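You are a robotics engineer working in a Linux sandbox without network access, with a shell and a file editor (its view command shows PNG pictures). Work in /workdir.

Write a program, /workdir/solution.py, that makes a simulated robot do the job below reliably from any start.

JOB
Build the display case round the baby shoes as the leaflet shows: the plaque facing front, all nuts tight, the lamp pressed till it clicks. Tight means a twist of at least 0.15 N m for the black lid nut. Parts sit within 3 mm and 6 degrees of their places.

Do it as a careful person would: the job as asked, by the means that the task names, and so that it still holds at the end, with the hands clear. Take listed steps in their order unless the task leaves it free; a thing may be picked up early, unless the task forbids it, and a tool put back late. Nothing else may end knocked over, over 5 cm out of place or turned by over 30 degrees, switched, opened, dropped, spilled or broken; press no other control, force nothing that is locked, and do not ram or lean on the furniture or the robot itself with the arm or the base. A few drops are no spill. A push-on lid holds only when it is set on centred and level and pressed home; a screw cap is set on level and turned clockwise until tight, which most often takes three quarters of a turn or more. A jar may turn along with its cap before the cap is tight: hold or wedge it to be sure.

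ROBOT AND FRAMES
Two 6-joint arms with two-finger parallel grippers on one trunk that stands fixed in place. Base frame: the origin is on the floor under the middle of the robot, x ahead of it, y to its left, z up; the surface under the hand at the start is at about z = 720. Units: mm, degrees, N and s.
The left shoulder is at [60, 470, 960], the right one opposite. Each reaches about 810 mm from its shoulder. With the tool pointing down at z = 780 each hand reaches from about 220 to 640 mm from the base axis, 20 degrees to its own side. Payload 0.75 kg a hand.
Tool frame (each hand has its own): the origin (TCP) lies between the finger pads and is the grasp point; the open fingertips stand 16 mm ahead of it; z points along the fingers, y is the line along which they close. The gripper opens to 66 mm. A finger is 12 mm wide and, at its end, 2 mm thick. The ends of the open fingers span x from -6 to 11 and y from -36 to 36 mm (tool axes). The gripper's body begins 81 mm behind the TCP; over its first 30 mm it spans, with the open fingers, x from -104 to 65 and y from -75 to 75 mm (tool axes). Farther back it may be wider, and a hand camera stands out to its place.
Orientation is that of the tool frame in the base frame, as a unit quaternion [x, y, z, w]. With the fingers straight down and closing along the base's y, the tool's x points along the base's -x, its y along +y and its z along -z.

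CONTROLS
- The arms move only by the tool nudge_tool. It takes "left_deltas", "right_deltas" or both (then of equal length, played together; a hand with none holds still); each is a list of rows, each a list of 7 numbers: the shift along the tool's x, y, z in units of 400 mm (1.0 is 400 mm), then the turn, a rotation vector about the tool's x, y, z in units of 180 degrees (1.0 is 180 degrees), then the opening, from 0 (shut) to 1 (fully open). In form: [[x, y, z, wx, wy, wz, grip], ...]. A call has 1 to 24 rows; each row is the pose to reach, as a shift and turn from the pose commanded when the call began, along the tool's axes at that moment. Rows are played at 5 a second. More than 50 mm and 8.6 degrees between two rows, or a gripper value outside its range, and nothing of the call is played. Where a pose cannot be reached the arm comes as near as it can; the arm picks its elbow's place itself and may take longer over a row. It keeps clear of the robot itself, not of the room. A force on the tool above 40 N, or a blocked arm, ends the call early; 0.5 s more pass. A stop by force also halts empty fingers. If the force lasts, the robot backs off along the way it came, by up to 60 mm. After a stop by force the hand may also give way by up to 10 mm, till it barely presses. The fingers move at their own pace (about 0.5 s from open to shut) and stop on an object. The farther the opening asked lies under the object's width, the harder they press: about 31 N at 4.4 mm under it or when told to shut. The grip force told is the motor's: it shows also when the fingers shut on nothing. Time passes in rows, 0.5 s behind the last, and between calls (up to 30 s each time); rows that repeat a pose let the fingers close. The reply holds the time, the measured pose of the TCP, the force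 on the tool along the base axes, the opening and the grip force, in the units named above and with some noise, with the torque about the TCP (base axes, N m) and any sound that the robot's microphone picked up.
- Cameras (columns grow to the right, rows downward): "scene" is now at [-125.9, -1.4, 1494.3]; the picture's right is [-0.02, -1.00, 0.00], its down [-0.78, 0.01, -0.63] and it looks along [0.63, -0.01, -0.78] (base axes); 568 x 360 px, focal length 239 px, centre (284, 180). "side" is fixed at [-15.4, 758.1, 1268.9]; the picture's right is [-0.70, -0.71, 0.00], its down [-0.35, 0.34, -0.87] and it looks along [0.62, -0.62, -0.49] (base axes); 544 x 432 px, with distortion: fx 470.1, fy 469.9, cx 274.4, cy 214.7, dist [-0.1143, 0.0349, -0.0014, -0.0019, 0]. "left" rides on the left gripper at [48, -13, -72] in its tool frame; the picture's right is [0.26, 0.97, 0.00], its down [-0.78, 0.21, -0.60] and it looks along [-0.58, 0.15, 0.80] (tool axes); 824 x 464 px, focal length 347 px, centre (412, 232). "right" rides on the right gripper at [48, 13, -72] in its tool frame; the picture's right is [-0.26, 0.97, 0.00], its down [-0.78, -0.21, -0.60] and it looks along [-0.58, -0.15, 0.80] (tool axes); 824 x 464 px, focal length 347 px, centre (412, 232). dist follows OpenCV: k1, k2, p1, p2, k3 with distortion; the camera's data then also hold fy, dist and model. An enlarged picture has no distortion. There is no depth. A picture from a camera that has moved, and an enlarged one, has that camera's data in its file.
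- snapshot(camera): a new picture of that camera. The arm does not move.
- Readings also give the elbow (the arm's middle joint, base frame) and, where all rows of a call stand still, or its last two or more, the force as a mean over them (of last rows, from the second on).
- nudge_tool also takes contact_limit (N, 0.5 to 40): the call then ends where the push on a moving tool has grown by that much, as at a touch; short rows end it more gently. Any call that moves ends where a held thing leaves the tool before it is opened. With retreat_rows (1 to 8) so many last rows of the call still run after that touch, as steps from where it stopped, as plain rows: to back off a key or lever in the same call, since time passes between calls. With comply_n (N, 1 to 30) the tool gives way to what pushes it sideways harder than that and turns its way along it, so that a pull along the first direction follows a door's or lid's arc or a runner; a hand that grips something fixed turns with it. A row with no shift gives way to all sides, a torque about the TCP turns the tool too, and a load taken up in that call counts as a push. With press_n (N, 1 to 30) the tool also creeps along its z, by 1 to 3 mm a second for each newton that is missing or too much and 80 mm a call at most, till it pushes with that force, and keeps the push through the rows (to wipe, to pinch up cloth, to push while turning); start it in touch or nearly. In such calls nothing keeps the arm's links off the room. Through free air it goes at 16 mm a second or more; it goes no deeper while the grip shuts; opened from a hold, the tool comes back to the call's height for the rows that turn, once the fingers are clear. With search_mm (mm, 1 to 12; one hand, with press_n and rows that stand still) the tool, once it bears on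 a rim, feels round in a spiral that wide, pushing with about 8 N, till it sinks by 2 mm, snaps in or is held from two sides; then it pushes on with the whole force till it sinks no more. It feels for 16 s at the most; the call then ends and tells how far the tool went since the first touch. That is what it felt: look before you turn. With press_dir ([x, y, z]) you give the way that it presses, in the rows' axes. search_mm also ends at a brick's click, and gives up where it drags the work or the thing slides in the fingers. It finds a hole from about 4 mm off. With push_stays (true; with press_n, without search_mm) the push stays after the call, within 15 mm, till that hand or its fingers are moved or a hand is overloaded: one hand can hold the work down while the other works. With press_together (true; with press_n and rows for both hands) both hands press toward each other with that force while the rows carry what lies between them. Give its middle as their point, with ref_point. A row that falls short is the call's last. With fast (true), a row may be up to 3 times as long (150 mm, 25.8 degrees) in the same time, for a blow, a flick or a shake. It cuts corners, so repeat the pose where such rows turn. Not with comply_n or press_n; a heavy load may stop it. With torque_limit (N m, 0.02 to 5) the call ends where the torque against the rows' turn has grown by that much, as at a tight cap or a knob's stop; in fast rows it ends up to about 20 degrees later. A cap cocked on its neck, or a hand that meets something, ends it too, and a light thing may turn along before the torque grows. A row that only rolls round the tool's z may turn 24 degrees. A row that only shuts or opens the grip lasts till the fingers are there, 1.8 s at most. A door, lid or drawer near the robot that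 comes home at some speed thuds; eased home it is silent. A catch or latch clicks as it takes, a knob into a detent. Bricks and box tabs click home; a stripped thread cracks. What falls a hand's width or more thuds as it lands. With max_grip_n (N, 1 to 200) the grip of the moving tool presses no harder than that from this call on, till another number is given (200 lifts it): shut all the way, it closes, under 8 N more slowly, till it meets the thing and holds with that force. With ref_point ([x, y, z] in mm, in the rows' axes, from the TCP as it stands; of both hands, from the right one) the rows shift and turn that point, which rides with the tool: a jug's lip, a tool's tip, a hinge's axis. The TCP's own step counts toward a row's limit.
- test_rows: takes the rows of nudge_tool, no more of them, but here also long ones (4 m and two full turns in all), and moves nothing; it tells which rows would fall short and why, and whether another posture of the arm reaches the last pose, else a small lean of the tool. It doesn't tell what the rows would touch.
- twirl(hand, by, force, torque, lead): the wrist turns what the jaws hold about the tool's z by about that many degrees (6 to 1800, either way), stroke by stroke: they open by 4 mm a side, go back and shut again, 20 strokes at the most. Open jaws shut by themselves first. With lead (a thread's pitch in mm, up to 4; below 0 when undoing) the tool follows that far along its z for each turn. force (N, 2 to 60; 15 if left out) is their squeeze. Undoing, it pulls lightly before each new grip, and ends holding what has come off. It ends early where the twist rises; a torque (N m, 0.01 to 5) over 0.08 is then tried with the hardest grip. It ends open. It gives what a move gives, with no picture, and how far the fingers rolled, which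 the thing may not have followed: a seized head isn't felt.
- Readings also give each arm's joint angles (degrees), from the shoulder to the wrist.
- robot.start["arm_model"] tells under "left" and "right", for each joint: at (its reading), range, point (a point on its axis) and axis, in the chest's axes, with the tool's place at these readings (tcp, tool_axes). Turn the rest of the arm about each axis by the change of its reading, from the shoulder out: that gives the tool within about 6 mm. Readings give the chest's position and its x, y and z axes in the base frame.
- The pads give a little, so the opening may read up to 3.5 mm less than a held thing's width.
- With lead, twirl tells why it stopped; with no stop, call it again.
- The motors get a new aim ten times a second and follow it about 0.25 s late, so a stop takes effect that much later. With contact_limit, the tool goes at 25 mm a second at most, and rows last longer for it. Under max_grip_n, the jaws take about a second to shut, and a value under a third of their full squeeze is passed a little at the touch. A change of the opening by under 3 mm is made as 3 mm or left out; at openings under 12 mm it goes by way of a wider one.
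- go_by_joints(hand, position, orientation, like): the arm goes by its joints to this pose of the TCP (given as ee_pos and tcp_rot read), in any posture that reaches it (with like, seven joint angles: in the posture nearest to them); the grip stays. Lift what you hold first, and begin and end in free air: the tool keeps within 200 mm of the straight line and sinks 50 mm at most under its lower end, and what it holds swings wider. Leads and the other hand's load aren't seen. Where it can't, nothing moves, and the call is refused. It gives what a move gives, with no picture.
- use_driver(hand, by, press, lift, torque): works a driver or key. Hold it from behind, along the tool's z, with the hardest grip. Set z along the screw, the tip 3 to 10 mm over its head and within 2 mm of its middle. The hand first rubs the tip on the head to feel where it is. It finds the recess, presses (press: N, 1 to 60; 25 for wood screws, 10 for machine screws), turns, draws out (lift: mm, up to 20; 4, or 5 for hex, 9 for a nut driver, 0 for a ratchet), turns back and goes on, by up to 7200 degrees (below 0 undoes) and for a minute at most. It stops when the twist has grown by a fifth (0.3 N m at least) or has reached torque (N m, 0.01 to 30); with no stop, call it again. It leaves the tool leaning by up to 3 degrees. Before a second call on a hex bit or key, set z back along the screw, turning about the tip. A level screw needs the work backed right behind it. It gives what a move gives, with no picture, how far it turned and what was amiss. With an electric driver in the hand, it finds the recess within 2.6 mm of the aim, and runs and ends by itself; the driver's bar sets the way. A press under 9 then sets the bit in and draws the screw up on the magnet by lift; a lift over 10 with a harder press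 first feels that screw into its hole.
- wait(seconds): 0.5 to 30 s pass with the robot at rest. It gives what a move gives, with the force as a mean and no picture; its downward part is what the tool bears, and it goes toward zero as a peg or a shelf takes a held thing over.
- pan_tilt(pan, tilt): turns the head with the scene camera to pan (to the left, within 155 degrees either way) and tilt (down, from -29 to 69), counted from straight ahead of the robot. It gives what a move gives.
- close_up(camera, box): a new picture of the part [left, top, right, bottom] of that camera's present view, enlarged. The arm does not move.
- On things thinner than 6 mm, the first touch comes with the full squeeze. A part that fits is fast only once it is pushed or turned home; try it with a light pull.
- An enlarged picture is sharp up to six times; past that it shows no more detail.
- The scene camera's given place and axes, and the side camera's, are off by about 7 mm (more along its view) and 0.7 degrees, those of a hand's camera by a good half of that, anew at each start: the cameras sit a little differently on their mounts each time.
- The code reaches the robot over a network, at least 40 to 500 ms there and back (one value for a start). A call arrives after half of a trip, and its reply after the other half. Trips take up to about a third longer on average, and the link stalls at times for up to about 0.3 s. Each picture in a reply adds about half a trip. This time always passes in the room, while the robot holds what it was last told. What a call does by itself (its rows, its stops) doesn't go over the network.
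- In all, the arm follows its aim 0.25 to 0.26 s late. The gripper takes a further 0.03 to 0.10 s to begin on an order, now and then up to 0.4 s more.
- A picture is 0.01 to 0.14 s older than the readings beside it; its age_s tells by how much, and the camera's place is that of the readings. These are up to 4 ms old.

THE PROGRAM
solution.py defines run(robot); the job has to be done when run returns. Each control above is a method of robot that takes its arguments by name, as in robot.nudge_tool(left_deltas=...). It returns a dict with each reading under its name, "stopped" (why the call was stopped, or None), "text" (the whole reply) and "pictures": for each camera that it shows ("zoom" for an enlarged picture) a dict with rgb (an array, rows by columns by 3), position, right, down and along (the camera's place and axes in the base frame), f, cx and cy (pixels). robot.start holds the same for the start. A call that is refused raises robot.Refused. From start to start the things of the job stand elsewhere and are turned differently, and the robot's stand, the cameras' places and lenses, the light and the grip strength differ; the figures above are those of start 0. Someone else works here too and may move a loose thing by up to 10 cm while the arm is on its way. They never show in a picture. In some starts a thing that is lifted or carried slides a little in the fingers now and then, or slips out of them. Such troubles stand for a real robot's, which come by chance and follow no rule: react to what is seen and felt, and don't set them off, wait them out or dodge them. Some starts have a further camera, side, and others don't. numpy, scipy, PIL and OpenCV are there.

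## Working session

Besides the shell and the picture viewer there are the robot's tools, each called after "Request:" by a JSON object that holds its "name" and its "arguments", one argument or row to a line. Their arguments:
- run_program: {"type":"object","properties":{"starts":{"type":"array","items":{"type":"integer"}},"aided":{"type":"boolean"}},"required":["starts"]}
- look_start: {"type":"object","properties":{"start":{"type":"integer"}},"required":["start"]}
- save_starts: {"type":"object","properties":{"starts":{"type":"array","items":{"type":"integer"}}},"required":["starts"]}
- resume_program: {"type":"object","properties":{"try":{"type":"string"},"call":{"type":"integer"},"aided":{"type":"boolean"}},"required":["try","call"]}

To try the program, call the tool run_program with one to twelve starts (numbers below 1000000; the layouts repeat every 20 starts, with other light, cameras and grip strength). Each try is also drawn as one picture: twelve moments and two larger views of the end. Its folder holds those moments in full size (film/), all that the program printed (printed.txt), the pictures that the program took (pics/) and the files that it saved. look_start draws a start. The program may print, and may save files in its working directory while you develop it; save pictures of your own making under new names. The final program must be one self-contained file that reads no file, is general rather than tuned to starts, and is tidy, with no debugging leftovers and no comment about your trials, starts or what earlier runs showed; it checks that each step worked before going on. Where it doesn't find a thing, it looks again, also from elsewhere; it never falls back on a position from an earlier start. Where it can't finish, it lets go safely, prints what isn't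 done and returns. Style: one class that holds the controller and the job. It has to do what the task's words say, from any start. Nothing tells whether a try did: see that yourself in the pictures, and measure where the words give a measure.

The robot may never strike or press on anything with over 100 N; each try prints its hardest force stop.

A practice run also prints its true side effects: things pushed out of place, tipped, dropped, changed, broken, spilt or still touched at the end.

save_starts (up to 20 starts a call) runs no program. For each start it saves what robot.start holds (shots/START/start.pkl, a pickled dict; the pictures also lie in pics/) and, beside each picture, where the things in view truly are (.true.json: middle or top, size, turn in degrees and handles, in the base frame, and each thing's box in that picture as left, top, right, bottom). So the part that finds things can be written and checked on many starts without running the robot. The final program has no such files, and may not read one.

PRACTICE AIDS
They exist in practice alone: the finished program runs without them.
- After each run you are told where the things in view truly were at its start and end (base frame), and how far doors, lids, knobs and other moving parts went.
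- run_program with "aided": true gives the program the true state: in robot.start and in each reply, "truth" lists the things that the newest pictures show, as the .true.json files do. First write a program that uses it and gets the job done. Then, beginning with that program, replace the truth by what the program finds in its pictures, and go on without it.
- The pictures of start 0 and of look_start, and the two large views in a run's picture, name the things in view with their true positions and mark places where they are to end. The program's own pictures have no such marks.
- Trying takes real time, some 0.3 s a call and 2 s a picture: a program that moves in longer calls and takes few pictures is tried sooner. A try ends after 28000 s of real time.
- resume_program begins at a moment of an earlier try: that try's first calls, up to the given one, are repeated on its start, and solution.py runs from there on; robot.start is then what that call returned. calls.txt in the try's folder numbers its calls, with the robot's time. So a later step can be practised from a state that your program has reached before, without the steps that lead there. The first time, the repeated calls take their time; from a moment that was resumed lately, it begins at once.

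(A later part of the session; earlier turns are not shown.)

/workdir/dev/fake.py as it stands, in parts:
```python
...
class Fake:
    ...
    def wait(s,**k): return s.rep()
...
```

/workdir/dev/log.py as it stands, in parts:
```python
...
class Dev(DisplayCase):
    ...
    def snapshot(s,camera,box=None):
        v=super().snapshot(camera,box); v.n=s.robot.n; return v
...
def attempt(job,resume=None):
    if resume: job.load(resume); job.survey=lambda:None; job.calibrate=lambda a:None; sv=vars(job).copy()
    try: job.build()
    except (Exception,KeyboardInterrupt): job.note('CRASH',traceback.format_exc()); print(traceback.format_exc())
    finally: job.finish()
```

```bash
cd /workdir && cat src/f_filter.py
```

```text
# ---------------------------------------------------------------- the robot at work

class DisplayCase:
    """The controller and the job."""

    def __init__(self, robot):
        self.robot = robot
        self.nodes, self.doubt = [], np.zeros((0, 0))
        self.things, self.lost, self.stands, self.mirages = [], [], [], []
        self.base, self.mat, self.head, self.area, self.intent = node(None, shift(), kind=BASE, seen=False), None, None, None, None
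        self.clicks = 0
        self.arms = [self.new_arm('left', 1), self.new_arm('right', -1)]
        self.steps = leaflet_steps()

    def new_arm(self, name, side):
        arm = Record(name=name, side=side, shoulder=np.array([60.0, 470.0 * side, 960.0]), seats=[], joints=None, held=None,
                     command=None, in_step=False, opening=OPEN, trim=np.zeros((2, 6)), parked=False, watched=[], shunned=[])
        for link, errors in zip([frame(arm.shoulder)] + LINKS[1:], SEAT_ERRORS):
            arm.seats.append(self.admit(node(arm.seats[-1] if arm.seats else None, link), errors))
        arm.tool = self.admit(node(arm.seats[-1], shift()), POSTURE_ERROR)
        arm.grip = self.admit(node(arm.tool, frame(PAD)), np.zeros(6))
        self.take_readings(arm, self.robot.start)
        view = as_view(self.robot.start['pictures'][name])
        mount = inverse(forward(arm.shoulder, arm.joints)) @ view.pose
        arm.camera = self.admit(node(arm.tool, mount, name=name, lens=view), [3, 3, 4, 0.4, 0.4, 0.4])
        return arm

    # ------------------------------------------------------------ the filter

    def admit(self, item, errors):
        """Takes a node into the filter, or starts it anew, with these standard errors."""
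        if item.slot is None:
            item.slot = slice(len(self.doubt), len(self.doubt) + 6)
            self.nodes.append(item)
            self.doubt = np.pad(self.doubt, (0, 6))
        self.doubt[item.slot] = self.doubt[:, item.slot] = 0
        self.loosen(item, errors)
        return item

    def loosen(self, item, errors):
        self.doubt[item.slot, item.slot] += np.diag(np.square(errors))

    def slopes(self, camera, thing):
        """How the thing's pose, as the camera sees it, follows the errors of all nodes."""
        slopes, to_thing = np.zeros((6, len(self.doubt))), inverse(where(thing))
        for sign, end in ((1, thing), (-1, camera)):
            for item, pose in chain(end):
                if item.slot is not None:
                    slopes[:, item.slot] += sign * carried_over(to_thing @ pose)
        return slopes

    def sight(self, view, thing, model=None):
        """Fits a thing to a picture, starting from what the filter expects."""
        sort, to_camera = thing.kind, inverse(where(view.camera))
        start, slopes = to_camera @ where(thing), self.slopes(view.camera, thing)
        ray = inverse(start)[:3, 3]
        edge_on = model is None and sort.pane and abs(unit(ray)[1]) < 0.3
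        model = sort.profile if edge_on else sort.model if model is None else model
        roughness = 0.35 / np.ptp(model[:, :3], axis=0).max()
        blind = np.array([edge_on, False, edge_on, False, edge_on, sort.period == 0])
        slopes[blind] = 0
        prior = slopes @ self.doubt @ slopes.T + np.diag(np.where(blind, 1.0, [0.15] * 3 + [roughness / DEG] * 3)) ** 2
        prior[:3, :3] += np.outer(ray, ray) * roughness ** 2
        solids = np.vstack([self.obstacles(thing, opaque=True)]
                           + [self.arm_solids(arm, arm.camera is not view.camera) for arm in self.arms if thing.parent is not arm.tool])
        fit = fit_edges(view, model, start, prior, apply(to_camera, solids), sort.faint)
        fit.slopes, fit.prior, fit.good = slopes, prior, fit.match > (0.5 if edge_on else sort.good) and fit.support > 8
        return fit

    def gain(self, fit):
        return self.doubt @ fit.slopes.T @ np.linalg.inv(fit.prior)

    def believe(self, fit):
        gain = self.gain(fit)
        change = gain @ fit.step
        self.doubt += np.diag((0.03 * change) ** 2) - gain @ (fit.prior - fit.doubt) @ gain.T
        self.doubt = (self.doubt + self.doubt.T) / 2
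        for item in self.nodes:
            item.pose = nudged(item.pose, change[item.slot])

    def observe(self, view, thing, loose=None, errors=None, model=None):
        """Corrects the filter by a thing in a picture; tells whether it was there.

        The node loose may have shifted by about errors, which is believed only where it fits the picture clearly better.
        """
        fit = self.sight(view, thing, model)
        if loose is not None and fit.match < 0.8:
            before = self.doubt.copy()
            self.loosen(loose, errors)
            other = self.sight(view, thing, model)
            if other.good and other.match > fit.match + 0.12 and other.support > fit.support + 2:
                fit = other
            else:
                self.doubt = before
        if fit.good:
            self.believe(fit)
        return fit.good

    # ------------------------------------------------------------ what stands in the room

    def obstacles(self, without=None, opaque=False):
        """The solids of all things but one; with opaque only those that can hide something."""
        solids = [NOTHING]
        for thing in self.things:
            if thing is not without and not (opaque and (thing.kind.clear or thing is self.mat)):
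                solids.append(apply(where(thing), thing.kind.solids))
        if not opaque:
            solids += self.stands + [TABLE_TOP, TRUNK, apply(where(self.mat), LEAFLET)]
        return np.vstack(solids)

    def arm_solids(self, arm, whole):
        solids = apply(where(arm.tool), hand_solids(arm.gap, -arm.side))
        forearm = apply(where(arm.seats[2]), block((70, 70, FOREARM + 60), low=-30))
        return np.vstack([solids, forearm]) if whole else solids[:4]

    def snapshot(self, camera, box=None):
        reply = self.robot.snapshot(camera=camera.name) if box is None else self.robot.close_up(camera=camera.name, box=box)
        view = as_view(reply['pictures'][camera.name if box is None else 'zoom'])
        view.camera = camera
        return view

    def close_up(self, camera, *things):
        """A camera's enlarged picture of these things."""
        corners = np.vstack([apply(where(thing), thing.kind.solids) for thing in things]).reshape(-1, 3)
        pixels = project(camera.lens, apply(inverse(where(camera)), corners))
        size = np.array(camera.lens.image.shape[1::-1], float)
        tile = size * np.clip(np.max((np.ptp(pixels, axis=0) + 8) / size), 1 / 6, 1)
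        corner = np.clip((pixels.min(0) + pixels.max(0) - tile) / 2, 0, size - tile)
        return self.snapshot(camera, np.r_[corner, corner + tile].tolist())

    def turn_head(self, pan):
        self.robot.pan_tilt(pan=pan, tilt=52)
        head = node(None, shift(), name='scene')
        head.lens = self.snapshot(head)
        head.pose = head.lens.pose
        self.head = self.admit(head, [7, 7, 10, 0.7, 0.7, 0.7])

    def overview(self):
        """A fine picture of the whole table from the head, with the arms out of the way."""
        for arm in self.arms:
            self.park(arm)
        whole = self.snapshot(self.head)
        size = np.array(whole.image.shape[1::-1], float)
        tile = size * whole.f / 1000
        corners = np.clip(pixels_of(whole, [[215, 640, TABLE], [215, -640, TABLE], [720, 0, TABLE + 90]]), 1, size - 1)
        low, high = corners.min(0), corners.max(0)
        starts = [np.linspace(low[k], high[k] - tile[k], int(np.ceil((high[k] - low[k]) / tile[k]))) for k in (0, 1)]
        view = mosaic(whole, [self.snapshot(self.head, np.r_[corner, corner + tile].tolist()) for corner in itertools.product(*starts)])
        view.camera = self.head
        return view

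    def placed(self, sort=None):
        return [spot for step in self.steps for spot in step if spot.thing is not None and (sort is None or spot.kind is sort)]

    def base_model(self):
        filled = {tuple(spot.seats[0, :2, 3]) for spot in self.placed()}
        return np.vstack(BASE.body + [rows for middle, rows in BASE.hollows.items() if middle not in filled])

    def see_case(self, view):
        """Corrects the filter by the base and its posts; the head, which sees all of it, tells whether it has been pushed."""
        if view.camera is self.head:
            self.base.seen = self.observe(view, self.base, self.base, [4, 4, 0, 0, 0, 2], self.base_model())
            return self.base.seen
        return any([self.observe(view, self.base, model=self.base_model())] + [self.observe(view, spot.thing) for spot in self.placed(POST)])

    def check(self, view, things):
        """Corrects the filter by a picture; tells for each thing whether it was there.

        A held thing may have slid in the fingers, but the head is too far away to tell that of a small one.
        """
        self.see_case(view)
        grips = {id(arm.held): arm.grip for arm in self.arms if arm.held and not (view.camera is self.head and arm.held.kind.tumbles)}
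        return np.array([self.observe(view, thing, grips[id(thing)], [3.5, 0, 3.5, 0, 7, 0]) if id(thing) in grips
                         else self.observe(view, thing, thing if thing.parent is None else None, [4, 4, 2.5, 2, 2, 6])
                         for thing in things], bool)

    def look(self, arm, *things):
        return self.check(self.snapshot(arm.camera), things)

    def study(self, arm, *things):
        """Looks at things on or over the base with the watching hand, the head and the working hand."""
        seen = [self.check(self.close_up(other.camera, *other.watched), things) for other in self.arms if other.watched]
        return np.any(seen + [self.check(self.close_up(self.head, self.base, *things), things), self.look(arm, *things)], 0)

    def picture_of(self, points, sides):
        """A picture of these points from the hand that can see them best from one of these sides, or None."""
        stand = self.vantage(self.arms, points, sides)
        if stand is None:
            return None
        self.make_way(stand.arm)
        stand.arm.opening = OPEN
        self.travel(stand.arm, stand.pose)
        return self.snapshot(stand.arm.camera)

    def still_there(self, thing):
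        """Looks at a thing once more: with the head while the arms are out of the way, and then with a hand from the side."""
        for arm in self.arms:
            self.park(arm)
        if self.check(self.close_up(self.head, self.base, thing), [thing])[0]:
            return True
        at = where(thing)
        view = self.picture_of(apply(at, thing.kind.solids[0]), [Z + at[:3, 1], Z - at[:3, 1]])
        return view is not None and self.check(view, [thing])[0]

    # ------------------------------------------------------------ finding things

    def standing(self):
        solids = [apply(where(thing), thing.kind.solids) for thing in self.things if thing is not self.mat]
        return np.vstack(solids + [apply(where(self.mat), LEAFLET)])

    def margins(self, point):
        """How far a point lies inside the mat, along the mat's two axes."""
        return MAT_SIZE / 2 - np.abs(apply(inverse(where(self.mat)), point)[:2])

    def stances(self, sort, pose, eye, leans):
        """How a thing may truly rest that looks from the eye as if it had this pose: on the mat, beside it or aslant."""
        middle, own, floor, mat = apply(pose, Z * sort.height / 2), pose[:3, :3], lowest(sort, pose), where(self.mat)
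        margins = self.margins(middle)
        floors = [level for level, possible in ((floor, margins.min() > -8), (floor - MAT_HEIGHT, margins.min() < -4)) if possible]
        turns = range(0, 180, 12) if sort is LID else [0] if np.abs(own[2]).max() > 0.99 else []
        flat = [(spin(Z, turn) @ pose, level) for level in floors for turn in turns]
        aslant = [(spin(axis, lean) @ pose, floors[-1]) for axis in own.T if abs(axis[2]) < 0.1 for lean in leans]
        if sort.tumbles and -sort.width - 6 < margins.min() < 10:
            across = mat[:3, margins.argmin()]
            rim_axis = np.cross(Z, across) * np.sign((middle - mat[:3, 3]) @ across)
            aslant += [(spin(rim_axis, lean) @ upright, TABLE) for lean in (20, 38) for upright in (pose, mat)]
        for ways, errors in ((flat, ([[5, 5, 0.4], [0.3, 0.3, 4]] @ np.abs(own)).ravel()), (aslant, [4, 4, 2, 7, 7, 7])):
            for turned, level in ways:
                turned = frame(middle, turned[:3, :3]) @ shift(z=-sort.height / 2)
                slide = (middle - eye) * (level - lowest(sort, turned)) / (middle - eye)[2]
                yield Record(pose=frame(slide) @ turned, errors=errors, aslant=ways is aslant)

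    def candidates(self, view, sort, area, count, fallen):
        """Lists of stances in which things of a kind may rest; the likelier lists come first."""
        base = where(self.base)
        floors = [(area, TABLE + MAT_HEIGHT + sort.raised, self.standing())]
        top = np.array([np.maximum(area[0], base[:2, 3] - [80, 115]), np.minimum(area[1], base[:2, 3] + [80, 115])])
        if (sort.tumbles or fallen) and np.all(top[1] - top[0] > 20):
            floors.append((top, base[2, 3] + ROOF * len(self.placed(LID)), NOTHING))
        for (area, level, taken), tip in itertools.product(floors, (0,) + sort.topples * fallen):
            side = spin(X, -tip) @ shift(z=-sort.height / 2)
            side[2, 3] -= lowest(sort, side)
            mark = moved(sort.model if fallen and sort is PLAQUE else sort.mark, side)
            period = 180 if sort is PLAQUE else 360 if tip else 0 if sort is LID else sort.period
            stride = min(15.0, 2.4 * sort.grain / np.ptp(mark[:, :2], axis=0).max() / DEG)
            square, every = (np.arange(0, max(period, 1), step) + yaw_of(base) for step in (90, stride))
            for yaws in [every] if fallen or len(every) < 8 else [square, every]:
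                poses = likely_poses(view, mark, sort.grain, area, level, yaws, count, taken)
                yield [stance for rank, pose in enumerate(poses) for stance in
                       self.stances(sort, pose @ side, view.pose[:3, 3], range(-22, 23, 11) if fallen and rank < 4 else [])]

    def can_rest(self, sort, pose, aslant, eye):
        """Whether a thing has room at this pose; if it is aslant, it also has to lean on something and to be in plain view."""
        solids, standing = apply(pose, sort.solids), self.standing()
        if not aslant:
            return clearance(solids, standing) > -1
        on_rim = -sort.width < self.margins(solids[0].mean(0)).min() < sort.width / 2
        leans = on_rim or clearance(solids, np.vstack([standing, *self.stands])) < 3.5
        return leans and clearance(solids, standing) > -7 and not hidden(solids[:1].mean(1) - eye, self.obstacles(opaque=True) - eye)[0]

    def doubted(self, thing, pose):
        """Whether a thing has been looked for in vain at about this place."""
        return any(sort is thing.kind and np.linalg.norm(pose[:3, 3] - point) < 12 for sort, point in self.mirages)

    def find(self, view, sort, area):
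        """Looks in a picture for the lost things of a kind; in an unlikely place one has to show plainly."""
        missing = [thing for thing in self.lost if thing.kind is sort]
        fallen = any(thing.known for thing in missing)
        view.pose, models = where(view.camera), [sort.portrait] + [sort.model] * (fallen and sort is PLAQUE)

        def fitted(pose, stance):
            thing = missing[0]
            thing.pose = pose
            if sort is PLAQUE and not brassy(view, pose) or clearance(apply(pose, sort.solids), self.standing()) < -10:
                return None
            fit = max((self.sight(view, self.admit(thing, stance.errors), model) for model in models), key=lambda fit: fit.match)
            fit.found, fit.stance = nudged(pose, self.gain(fit)[thing.slot] @ fit.step), stance
            far = all(other.known and np.linalg.norm(fit.found[:2, 3] - other.last) > 170 for other in missing)
            unlikely = far or self.doubted(thing, fit.found) or sort.pane and thing.home is not None
            fit.worth = fit.match - 0.07 * stance.aslant
            shows = fit.worth > (0.82 if unlikely else sort.sure) and fit.support > 12
            return fit if shows and self.can_rest(sort, fit.found, stance.aslant, view.pose[:3, 3]) else None

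        batches = self.candidates(view, sort, area, 2 * len(missing) + (4 if sort.width > 30 else 10), fallen)
        for stances in [sum(batches, [])] if fallen else batches:
            for first in sorted((fit for stance in stances if (fit := fitted(stance.pose, stance))), key=lambda fit: -fit.worth):
                flip = true_way_round(view, where(view.camera) @ first.pose) if sort is PLAQUE else shift()
                if fit := fitted(first.found @ flip, first.stance):
                    self.believe(fit)
                    self.enter(missing.pop(0))
                    self.note('found', sort.name, self.on_base(self.things[-1])[:3, 3], where(self.things[-1])[:3, 2], where(self.things[-1])[:3, 1], view.camera.name, fit.match, fit.support, fit.stance.aslant)
                    if not missing:
                        return

    def enter(self, thing):
        """Counts a found thing among the known ones."""
        self.lost = [other for other in self.lost if other is not thing]
        self.things.append(thing)
        self.stands.append(NOTHING if thing.known else apply(where(thing), thing.kind.stand_solids))
        thing.known = True

    def find_lost(self, view, area):
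        for sort, _ in KIT:
            if any(thing.kind is sort for thing in self.lost):
                self.find(view, sort, area)

    def lose(self, thing):
        """Strikes a thing from the known ones, so that it is searched for."""
        thing.parent, thing.pose = None, where(thing)
        thing.last, thing.sought = thing.pose[:2, 3], False
        self.things = [other for other in self.things if other is not thing]
        self.lost.append(thing)

    def give_up_on(self, thing):
        """Loses a thing and doubts the place where it seemed to be."""
        self.mirages.append((thing.kind, where(thing)[:3, 3]))
        self.lose(thing)

    def look_in_rack(self, pane):
        """Looks for a fallen pane in its rack, along which it may have slid; if it does not show, the fingers may still tell."""
        pane.pose = pane.home
        self.enter(self.admit(pane, [12, 0.5, 0.3, 0.3, 0.3, 0.5]))
        if not self.still_there(pane) and self.doubted(pane, pane.home):
            self.lose(pane)

    def search(self):
        """Looks for the lost things with the head, and then with the hands, outwards from where they were last."""
        for thing in list(self.lost):
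            if thing.kind.pane and thing.home is not None:
                self.look_in_rack(thing)
        view = self.overview()
        self.see_case(view)
        self.find_lost(view, self.area)
        low, high = self.area
        points = [np.array([x, y]) for x in np.linspace(low[0] + 70, high[0] - 70, 3) for y in np.linspace(low[1] + 70, high[1] - 70, 7)]
        while self.lost and points:
            points.sort(key=lambda point: min(np.linalg.norm(point - thing.last) for thing in self.lost))
            point = points.pop(0)
            view = self.picture_of(np.c_[point + rectangle(120, 120), np.full(4, TABLE + 20)], [Z])
            if view is not None:
                self.see_case(view)
                self.find_lost(view, [np.maximum(point - 100, low), np.minimum(point + 100, high)])
        for thing in self.lost:
            thing.sought, self.mirages = True, []

    def find_base(self, view, yaws):
        """Looks all over the table for the base with what stands on it; tells whether it is there."""
        parts = [moved(spot.kind.mark, spot.seats[0]) for sort in (POST, LID, NUT) for spot in self.placed(sort)]
        last, model, fits = self.base.pose, np.vstack([self.base_model()] + parts), []
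        view.pose = where(view.camera)
        for pose in likely_poses(view, model, BASE.grain, [(250, -350), (700, 350)], TABLE + MAT_HEIGHT + BASE_HEIGHT, yaws, 3):
            self.base.pose = pose
            fits.append((self.sight(view, self.admit(self.base, [8, 8, 0.1, 0.03, 0.03, 4]), model), pose))
        fit, pose = max(fits, key=lambda entry: entry[0].match)
        self.base.pose = pose if fit.good else last
        if fit.good:
            self.believe(fit)
        return fit.good

    def regain_base(self):
        """Looks for the base where it was, and failing that elsewhere; tells whether it is found."""
        return (self.see_case(self.close_up(self.head, self.base))
                or self.find_base(self.overview(), yaw_of(where(self.base)) + np.arange(-60, 61, 6)))

    def survey(self):
        """Finds the base, the mat and the parts that the head can see."""
        for pan in (0, 10, -10):
            self.turn_head(pan)
            view = self.overview()
            if self.find_base(view, np.arange(0, 360, 6)):
                break
        else:
            raise RuntimeError('the base is not in sight')
        self.things.append(self.base)
        self.mat = self.admit(node(None, where(self.base) @ shift(33.5, 0, -BASE_HEIGHT), kind=MAT), [6, 6, 0.1, 0.03, 0.03, 1])
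        self.observe(view, self.mat)
        self.things.append(self.mat)
        corners = apply(where(self.mat), MAT.solids[0])[:, :2]
        self.area = np.array([np.maximum(corners.min(0) - [45, 110], [195, -680]), corners.max(0) + [40, 110]])
        for sort, count in KIT:
            for _ in range(count):
                self.lose(node(None, shift(self.area[0, 0]), kind=sort, known=False, home=None))
        self.find_lost(view, self.area)
```

```bash
cd /workdir && cat src/g_motion.py src/z_run.txt; cat build.py
```

```text
    # ------------------------------------------------------------ moving an arm

    def take_readings(self, arm, reply):
        read = frame(reply[arm.name + '_ee_pos'], Rotation.from_quat(reply[arm.name + '_tcp_rot']).as_matrix())
        joints = backward(arm.shoulder, read)
        if arm.joints is not None:
            kept = np.exp(-np.linalg.norm(joints - arm.joints) / 40)
            arm.tool.pose = nudged(shift(), kept * step_between(shift(), arm.tool.pose))
            self.doubt[arm.tool.slot] *= kept
            self.doubt[:, arm.tool.slot] *= kept
            self.loosen(arm.tool, POSTURE_ERROR * np.sqrt(1 - kept ** 2))
        arm.joints, arm.gap, arm.reply = joints, reply[arm.name + '_finger_gap'], reply
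        for seat, axis, angle in zip(arm.seats, JOINT_AXES, joints):
            seat.turn = spin(axis, angle)

    def joints_for(self, arm, pose):
        """The joint readings at which the tool truly has this pose."""
        joints = backward(arm.shoulder, pose)
        for _ in range(3):
            true = np.eye(4)
            for seat, axis, angle in zip(arm.seats, JOINT_AXES, joints):
                true = true @ seat.pose @ spin(axis, angle)
            joints = backward(arm.shoulder, forward(arm.shoulder, joints) @ inverse(true @ arm.seats[6].pose @ arm.tool.pose) @ pose)
        return joints

    def aim_for(self, arm, joints, sense, push=0.0):
        """The pose to command so that the joints, coming in this sense, rest at these angles and the tool pushes down (N)."""
        trim = (arm.trim[0] * (1 - sense) + arm.trim[1] * (1 + sense)) / 2
        aim = joints - sag(joints) + sense * FRICTION_BAND - trim
        if push:
            tip = apply(where(arm.tool), PAD)
            levers = [np.cross(pose[:3, :3] @ axis, tip - pose[:3, 3])[2] for (_, pose), axis in zip(chain(arm.tool), JOINT_AXES)]
            aim -= push * np.array(levers) / 1000 / STIFFNESS
        return forward(arm.shoulder, aim)

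    def send(self, arm, aims, **options):
        """Plays commanded poses as rows."""
        rows = [(step_between(arm.command, aim) / [400, 400, 400, 180, 180, 180]).tolist() + [arm.opening / OPEN] for aim in aims]
        reply = self.robot.nudge_tool(**{arm.name + '_deltas': rows}, **options)
        self.take_readings(arm, reply)
        arm.command, arm.parked = aims[-1], False
        self.clicks += any(line.startswith('heard') and ('snap' in line or 'click' in line) for line in reply['text'].splitlines())
        reply['stopped'] = reply['stopped'] or ('out of reach' if 'out of reach' in reply['text'] else None)
        if reply['stopped']:
            arm.command, arm.in_step = self.aim_for(arm, arm.joints, np.zeros(6)), False
        if arm.held is not None and arm.gap < least_gap(arm.held.kind):
            thing, arm.held = arm.held, None
            self.lose(thing)
            raise RuntimeError(f'the {thing.kind.name} slipped out of the fingers')
        return reply

    def follow(self, arm, poses, learn=True, **options):
        """Takes the tool through true poses, one for each row; in free air it learns from how far it ends off the last."""
        if np.linalg.norm(wrist_of(poses[-1]) - where(arm.seats[0])[:3, 3]) > REACH + 14:
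            raise RuntimeError(f'the {arm.name} arm does not reach that far')
        aims, joints = [arm.command], arm.joints
        for pose in poses:
            joints, before = self.joints_for(arm, pose), joints
            sense = np.clip((joints - before) / 0.04, -1, 1)
            last, step = aims[-1], step_between(aims[-1], self.aim_for(arm, joints, sense))
            pieces = int(max(np.linalg.norm(step[:3]) / 49, np.linalg.norm(step[3:]) / 8.4)) + 1
            aims += [nudged(last, step * (k + 1) / pieces) for k in range(pieces)]
        for first in range(1, len(aims), STROKE_ROWS + 1):
            reply = self.send(arm, aims[first:first + STROKE_ROWS + 1], **options)
            if reply['stopped']:
                return reply
        if learn and arm.in_step and np.abs(arm.joints - joints).max() < 2.5:
            arm.trim = np.clip(arm.trim + 0.6 * (arm.joints - joints) * np.array([3 - sense, 3 + sense]) / 4, -2, 2)
        return reply

    def line(self, start, end, pace):
        """Poses along a straight line, slower towards its end."""
        step = step_between(start, end)
        count = int(max(np.linalg.norm(step[:3]) / pace, np.linalg.norm(step[3:]) / 7)) + 2
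        shares = np.minimum(np.arange(1, count + 1) / (count - 0.7), 1)
        return [nudged(start, step * share) for share in shares]

    def move(self, arm, *goals, pace=30.0, **options):
        poses = [where(arm.tool)]
        for goal in goals:
            poses += self.line(poses[-1], goal, pace)
        return self.follow(arm, poses[1:], **options)

    def miss(self, arm, goal):
        return step_between(goal, where(arm.tool))

    def jump(self, arm, pose):
        """Goes by the joints, after which the commanded pose is known again."""
        arm.trim = np.zeros((2, 6))
        aim = self.aim_for(arm, self.joints_for(arm, pose), np.zeros(6))
        self.take_readings(arm, self.robot.go_by_joints(hand=arm.name, position=aim[:3, 3].tolist(),
                                                        orientation=Rotation.from_matrix(aim[:3, :3]).as_quat().tolist()))
        arm.command, arm.in_step = aim, True

    def set_opening(self, arm, opening, **options):
        arm.opening = float(np.clip(opening, 0, OPEN))
        return self.send(arm, [arm.command] * 2, **options)

    def load_solids(self, arm):
        """The gripper and what it holds, in the tool's frame."""
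        load = NOTHING if arm.held is None else apply(arm.grip.pose @ arm.held.pose, arm.held.kind.solids)
        return np.vstack([hand_solids(max(arm.gap, arm.opening), -arm.side), load])

    def within_reach(self, arm, pose):
        """The pose, drawn towards the shoulder as far as it has to be."""
        wrist = wrist_of(pose) - where(arm.seats[0])[:3, 3]
        share = np.sqrt(max(REACH ** 2 - wrist[2] ** 2, 0)) / np.linalg.norm(wrist[:2])
        return shift(*(wrist[:2] * min(share - 1, 0))) @ pose

    def swing(self, arm, start, end):
        """Poses along a straight line, on which the tool turns the way that its joints allow."""
        first, last = backward(arm.shoulder, start), backward(arm.shoulder, end)
        turn = last - first
        angle = max(np.linalg.norm(step_between(start, end)[3:]), abs(turn[5] - turn[0]))
        count = int(max(np.linalg.norm(end[:3, 3] - start[:3, 3]) / 36, angle / 7.5)) + 1
        return [self.within_reach(arm, frame(start[:3, 3] + (end[:3, 3] - start[:3, 3]) * share,
                                             forward(arm.shoulder, first + turn * share)[:3, :3]))
                for share in np.arange(1, count + 1) / count]

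    def leaned(self, arm, poses):
        """Tool poses, leaned about the pads towards the shoulder as far as it takes to reach them, but by 10 degrees at most."""
        shoulder, pads = where(arm.seats[0])[:3, 3], poses[..., :3, 3] + poses[..., :3, :3] @ PAD
        out, up = wrist_of(poses) - shoulder, wrist_of(poses) - pads
        angles = np.clip((np.linalg.norm(out, axis=-1, keepdims=True) - REACH + 2) / 180, 0, 10 * DEG)
        turns, leaned = Rotation.from_rotvec(unit(np.cross(out, up)) * angles).as_matrix(), poses.copy()
        leaned[..., :3, :3] = turns @ poses[..., :3, :3]
        leaned[..., :3, 3] = pads - leaned[..., :3, :3] @ PAD
        return leaned

    def travel(self, arm, goal):
        """Goes to a pose in free air, over the things on the table where they are in the way."""
        solids, obstacles = self.load_solids(arm), self.obstacles(arm.held)
        start, goal = where(arm.tool), self.within_reach(arm, goal)
        room = min(18, *(clearance(apply(pose, solids), obstacles, 25) - 1 for pose in (start, goal)))
        for rise in range(0, 220, 20):
            level = min(start[2, 3], goal[2, 3]) + rise
            ends = [self.within_reach(arm, shift(z=max(level - pose[2, 3], 0)) @ pose) for pose in (start, goal)]
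            across = self.swing(arm, *ends)
            if all(clearance(apply(pose, solids), obstacles, 25) > max(room, 2) for pose in across):
                break
        poses = self.line(start, ends[0], 30) if ends[0][2, 3] > start[2, 3] + 1 else []
        if not arm.in_step:
            if poses:
                self.follow(arm, poses)
            self.jump(arm, ends[0])
            poses = []
        arm.trim *= 0.7
        reply = self.follow(arm, poses + across + self.line(ends[1], goal, 30))
        if reply['stopped'] == 'out of reach' and np.linalg.norm(self.miss(arm, goal)[:3]) < 60:
            self.jump(arm, goal)
        elif reply['stopped']:
            raise RuntimeError(f'the {arm.name} arm was stopped on its way: {reply["stopped"]}')
        if arm.held is not None:
            self.loosen(arm.grip, [0.4, 0, 0.4, 0, 1, 0])

    def park(self, arm):
        pose = shift(300, 520 * arm.side, 1020) @ DOWN
        if self.mat is None:
            self.jump(arm, pose)
        elif not arm.parked:
            self.travel(arm, pose)
        arm.parked, arm.watched = True, []

    def other(self, arm):
        return self.arms[arm is self.arms[0]]

    def make_way(self, arm):
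        """Parks the other arm, so that this one can work."""
        arm.watched = []
        self.park(self.other(arm))


def run(robot):
    DisplayCase(robot).build()
import glob,sys,re
tail=sys.argv[1:]
src=''.join(open(f).read() for f in sorted(glob.glob('src/[a-z]_*.py')))
if not tail: src=''.join(l for l in src.splitlines(True) if not l.lstrip().startswith('self.note('))+open('src/z_run.txt').read()
for t in tail: src+='\n\n'+open(t).read()
compile(src,'solution.py','exec'); open('solution.py','w').write(src); print(len(src.splitlines()),'lines')
```

```bash
cd /workdir && cat > dev/r5.py <<'EOF'
def run(robot):
    pics={c:robot.snapshot(camera=c)['pictures'][c] for c in ('left','right','scene')}
    r=robot.wait(seconds=0.5)
    robot.start.update({k:v for k,v in r.items() if k!='pictures'}); robot.start['pictures']=pics
    Dev.upto=2
    attempt(Dev(robot))
EOF
python3 build.py dev/log.py dev/r5.py
```

```text
2134 lines
```

Request:
{"name": "resume_program", "arguments": {
  "try": "033_start372",
  "call": 39
}}

```text
start 372: the program ran to its end; ended at 297 s after 156 calls; force stops 0; side effects: none; picture: runs/035_start372/film.png
truly, at the start (base frame, mm): baby shoe middle [453.0, -135.0, 754.0], turned -90.0 degrees; baby shoe middle [375.0, -135.0, 754.0], turned -90.0 degrees; cedar cube middle [407.0, -296.0, 742.0], turned 34.0 degrees; brass plaque middle [448.0, -265.0, 746.0], turned -90.0 degrees; grooved corner post middle [595.0, 190.0, 771.0], turned -90.0 degrees; grooved corner post middle [595.0, 130.0, 771.0], turned -90.0 degrees; grooved corner post middle [595.0, 70.0, 771.0], turned -90.0 degrees; grooved corner post middle [595.0, 10.0, 771.0], turned -90.0 degrees; green back panel middle [618.0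, -170.0, 768.0], turned -90.0 degrees; long clear pane middle [583.0, -170.0, 768.0], turned -90.0 degrees; short clear pane middle [548.0, -170.0, 768.0], turned -90.0 degrees; short clear pane middle [513.0, -170.0, 768.0], turned -90.0 degrees; clear case lid middle [528.0, 380.0, 751.0], turned -90.0 degrees; black lid nut middle [378.0, 492.0, 736.0], turned -90.0 degrees; black lid nut middle [394.0, 453.0, 736.0], turned -144.0 degrees; black lid nut middle [378.0, 386.0, 736.0], turned -90.0 degrees
truly, at the end (base frame, mm): baby shoe middle [416.0, 126.0, 772.0], turned -90.0 degrees; baby shoe middle [480.0, 127.0, 772.0], turned -90.0 degrees; cedar cube middle [407.0, -296.0, 742.0], turned 34.0 degrees; brass plaque middle [448.0, -265.0, 746.0], turned -90.0 degrees; grooved corner post middle [595.0, 190.0, 771.0], turned -90.0 degrees; grooved corner post middle [595.0, 130.0, 771.0], turned -90.0 degrees; grooved corner post middle [595.0, 70.0, 771.0], turned -90.0 degrees; grooved corner post middle [595.0, 10.0, 771.0], turned -90.0 degrees; green back panel middle [618.0, -170.0, 768.0], turned -90.0 degrees; long clear pane middle [583.0, -170.0, 768.0], turned -90.0 degrees; short clear pane middle [548.0, -170.0, 768.0], turned -90.0 degrees; short clear pane middle [513.0, -170.0, 768.0], turned -90.0 degrees; clear case lid middle [528.0, 380.0, 751.0], turned -90.0 degrees; black lid nut middle [378.0, 492.0, 736.0], turned -90.0 degrees; black lid nut middle [394.0, 453.0, 736.0], turned -144.0 degrees; black lid nut middle [378.0, 386.0, 736.0], turned -90.0 degrees
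Setback: the shoe does not sit in its place.
Not done: cube, plaque, post, post, post, post, green panel, short pane, short pane, long pane, lid, nut, nut, nut, nut, lamp.
```

```bash
cd /workdir && cp /tmp/final_c.py solution.py; grep -v "     see" runs/035_start372/log.txt | cut -c1-210
```

```text
[11 t86] found shoe [ -48.  -280.4  -22. ] [-0.  0.  1.] [1. 0. 0.] scene 0.81 46.34 False
[11 t86] found shoe [   6.  -235.6  -22. ] [-0.  0.  1.] [1. 0. 0.] scene 0.81 36.57 False
[11 t86] found green panel [ 170.3 -269.4  -22.2] [-0. -0.  1.] [-1. -0. -0.] scene 0.65 40.63 False
[11 t86] found lid [ 79.4 280.2  -9.9] [ 0. -0.  1.] [ 0. -1. -0.] scene 0.71 119.2 False
[11 t86] found post [147.  -89.7 -22.1] [-0. -0.  1.] [-0.  1.  0.] scene 0.85 84.72 False
[11 t86] found post [146.7  90.1 -22. ] [ 0. -0.  1.] [-1.  -0.1  0. ] scene 0.83 108.18 False
[11 t86] found post [146.8  29.9 -22. ] [-0.  0.  1.] [-0.  1. -0.] scene 0.8 103.31 False
[11 t86] found post [146.8 -30.1 -22. ] [-0.  0.  1.] [-0.1  1.  -0. ] scene 0.78 96.92 False
[11 t86] found long pane [ 134.9 -269.9  -21.8] [-0.  0.  1.] [-1. -0. -0.] scene 0.83 78.41 False
[11 t86] found short pane [  65.8 -270.   -22. ] [-0.  0.  1.] [-1. -0. -0.] scene 0.73 70.23 False
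[11 t86] found short pane [ 101.1 -270.3  -22.1] [-0.  0.  1.] [-1. -0. -0.] scene 0.71 68.28 False
[11 t86] found plaque [   0.8 -364.9  -22.1] [-0.  0.  1.] [1. 0. 0.] scene 0.73 72.43 False
[11 t86] found lamp [-117.6  378.6  -25.6] [-0.5 -0.   0.9] [-0.  1. -0.] scene 0.91 66.84 True
[11 t86] found nut [-69.5 285.6 -22. ] [0. 0. 1.] [-0.  1. -0.] scene 0.94 33.53 False
[11 t86] found nut [-69.6 391.4 -22. ] [-0.  0.  1.] [-0.  1. -0.] scene 0.93 34.05 False
[11 t86] found nut [-53.6 352.4 -22. ] [-0.  0.  1.] [-0.  1. -0.] scene 0.93 33.29 False
[11 t86] found nut [-69.5 232.8 -22. ] [-0. -0.  1.] [-0.  1.  0.] scene 0.92 33.06 False
[11 t86] found cube [ -39.8 -396.1  -22.1] [-0.  0.  1.] [-0.6  0.8 -0. ] scene 0.86 39.38 False
[30 t138] PLAN shoe [32. 26. -3.] right tilt -10.0 hold [30.  0. 15.] cost 14.98  relay
[38 t160]   closed off [-0.2  0.4  0.2 -0.1 -0.1 -0. ] gap 45.5 force 33.1 [0. 0. 0.]
[47 t168]   lower -2.5 [-1.   0.4  0.1  0.2  0.4  0.3] F [-5.9, -6.0, 10.6]
[47 t168] seated [-1.   0.4  0.1  0.2  0.4  0.3]
[53 t173] PLAN shoe [32. 26. -3.] left tilt 25.0 hold [ 0.   0.  16.3] cost 3.34  
[61 t190]   closed off [ 1.9  0.2 -0.5  0.3  0.2  0.1] gap 43.0 force 33.5 [0. 0. 0.]
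[72 t203]   hop 0 aim [0. 0.] landed [-0.4  0.1  2.2 -0.3  0.1  2.1] F [-2.3, 1.5, 5.0] grip [ 1.2  0.3 -1.  -0.7 -0.4  0.9]
[73 t204]   lower -2.5 [-0.2  0.   1.5 -0.  -0.2  0.1] F [-5.4, 3.4, 5.6]
[73 t204] seated [-0.2  0.   1.5 -0.  -0.2  0.1]
[79 t209] released [-0.6 -0.4  1.7  2.3 -0.5  0.7]
[79 t209] SETBACK the shoe does not sit in its place
[81 t211] PLAN shoe [32. 26. -3.] left tilt -5.0 hold [ 0.   0.  14.5] cost 0.49  
[88 t221]   closed off [-0.  -0.1 -0.2 -0.1  0.1 -0.1] gap 42.7 force 33.1 [0. 0. 0.]
[99 t230]   hop 0 aim [0. 0.] landed [-0.5  0.5  0.6 -0.4  0.5  0.6] F [-7.8, 5.9, 3.2] grip [ 0.2  0.2  0.4  0.3 -0.1  0.3]
[100 t232]   lower -2.5 [ 0.9 -0.1 -0.1 -0.1 -0.2 -0.1] F [-4.9, 3.4, 2.6]
[100 t232] seated [ 0.9 -0.1 -0.1 -0.1 -0.2 -0.1]
[106 t237] released [ 0.6  0.3 -0.2 -0.9 -0.7 -0.3]
[106 t237] PLAN shoe [-32.  26.  -3.] right tilt -25.0 hold [30.   0.  16.3] cost 6.16  
[114 t252]   closed off [-0.5 -1.2 -0.2  0.2 -0.4 -0.2] gap 45.5 force 32.7 [0. 0. 0.]
[125 t264]   hop 0 aim [0. 0.] landed [0.3 0.3 2.8 0.1 0.3 3.3] F [-7.3, -9.1, 0.9] grip [ 0.5 -0.1 -0.3 -0.7 -0.6 -1.5]
[128 t267]   hop 1 aim [0. 0.] landed [-0.7  0.7  2.5 -0.7  0.7  3.1] F [-3.6, -4.7, 1.5] grip [ 0.5 -0.1 -0.3 -0.7 -0.6 -1.5]
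[131 t271]   hop 2 aim [ 0.3 -0.1] landed [0.6 1.2 2.3 0.1 1.2 3. ] F [-8.1, -9.8, 2.0] grip [ 0.5 -0.1 -0.3 -0.7 -0.6 -1.5]
[136 t274]   hop 3 aim [-0.  -0.4] landed [0.7 0.3 2.7 1.  0.3 3.2] F [-2.3, -3.4, 2.4] grip [ 0.5 -0.1 -0.4 -0.8 -0.5 -1.5]
[139 t279]   hop 4 aim [-0.  -0.3] landed [1.3 1.3 3.4 1.  1.3 4.2] F [2.5, 3.6, -0.6] grip [ 0.5 -0.1 -0.4 -0.8 -0.5 -1.5]
[142 t282]   hop 5 aim [-0.3 -0.4] landed [-0.4 -1.9  0.2 -0.  -1.9 -0.1] F [-7.2, -10.5, 1.6] grip [ 0.5 -0.1 -0.4 -0.8 -0.5 -1.5]
[143 t283]   lower -2.5 [ 0.  -1.2 -0.2 -0.1 -0.  -0. ] F [-5.4, -5.1, 1.5]
[143 t283] seated [ 0.  -1.2 -0.2 -0.1 -0.  -0. ]
[149 t289] released [-0.5 -1.2  0.  -0.2  0.7  0.5]
[152 t297] END cpu 23.74
```

View /workdir/runs/035_start372/film.png

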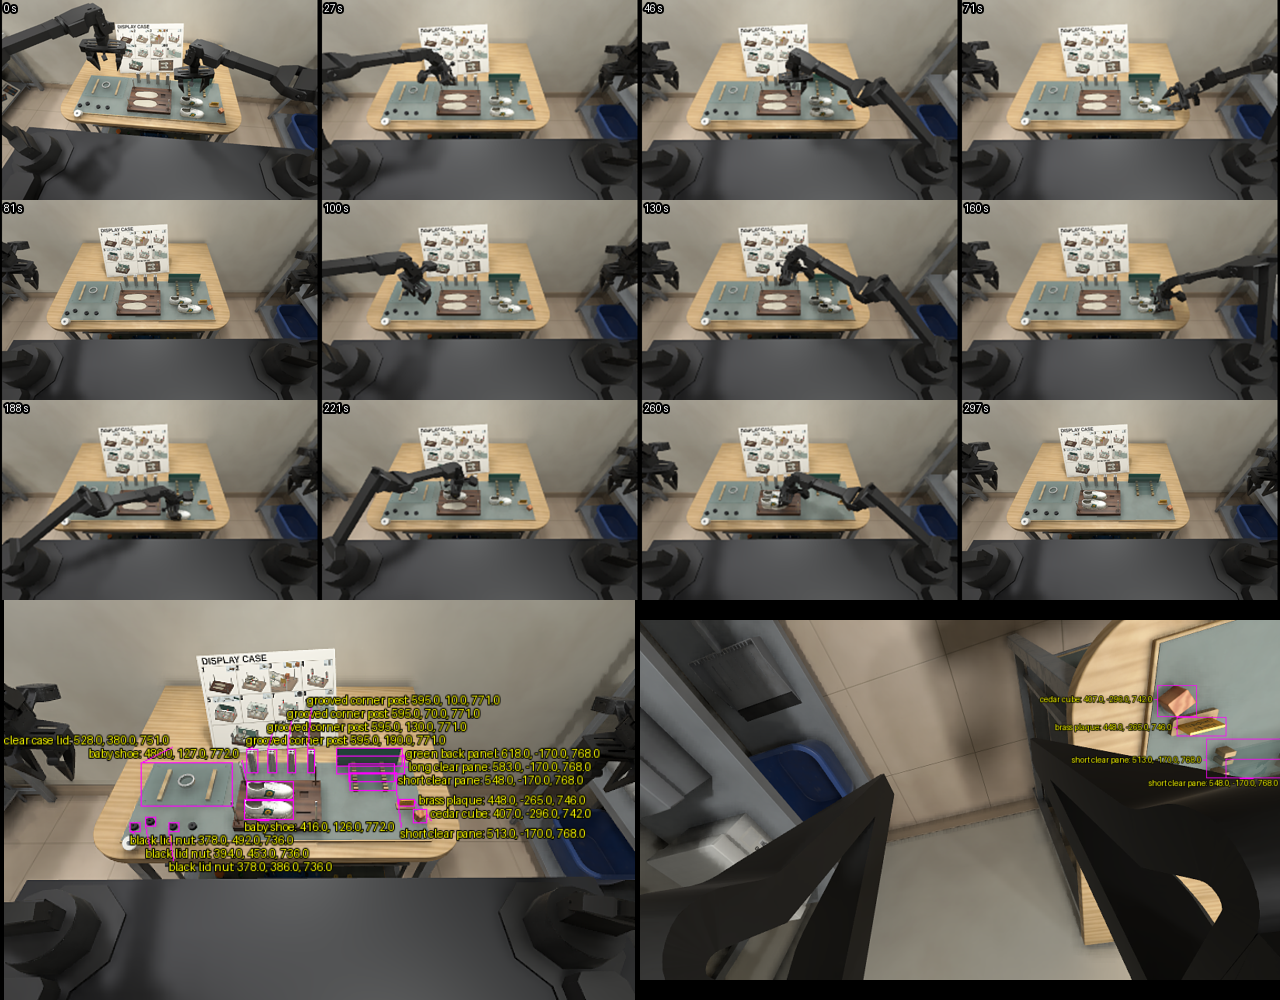

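```bash
cd /workdir && python3 build.py && cmp solution.py /tmp/final_c.py && echo identical
```

```text
2012 lines
identical
```

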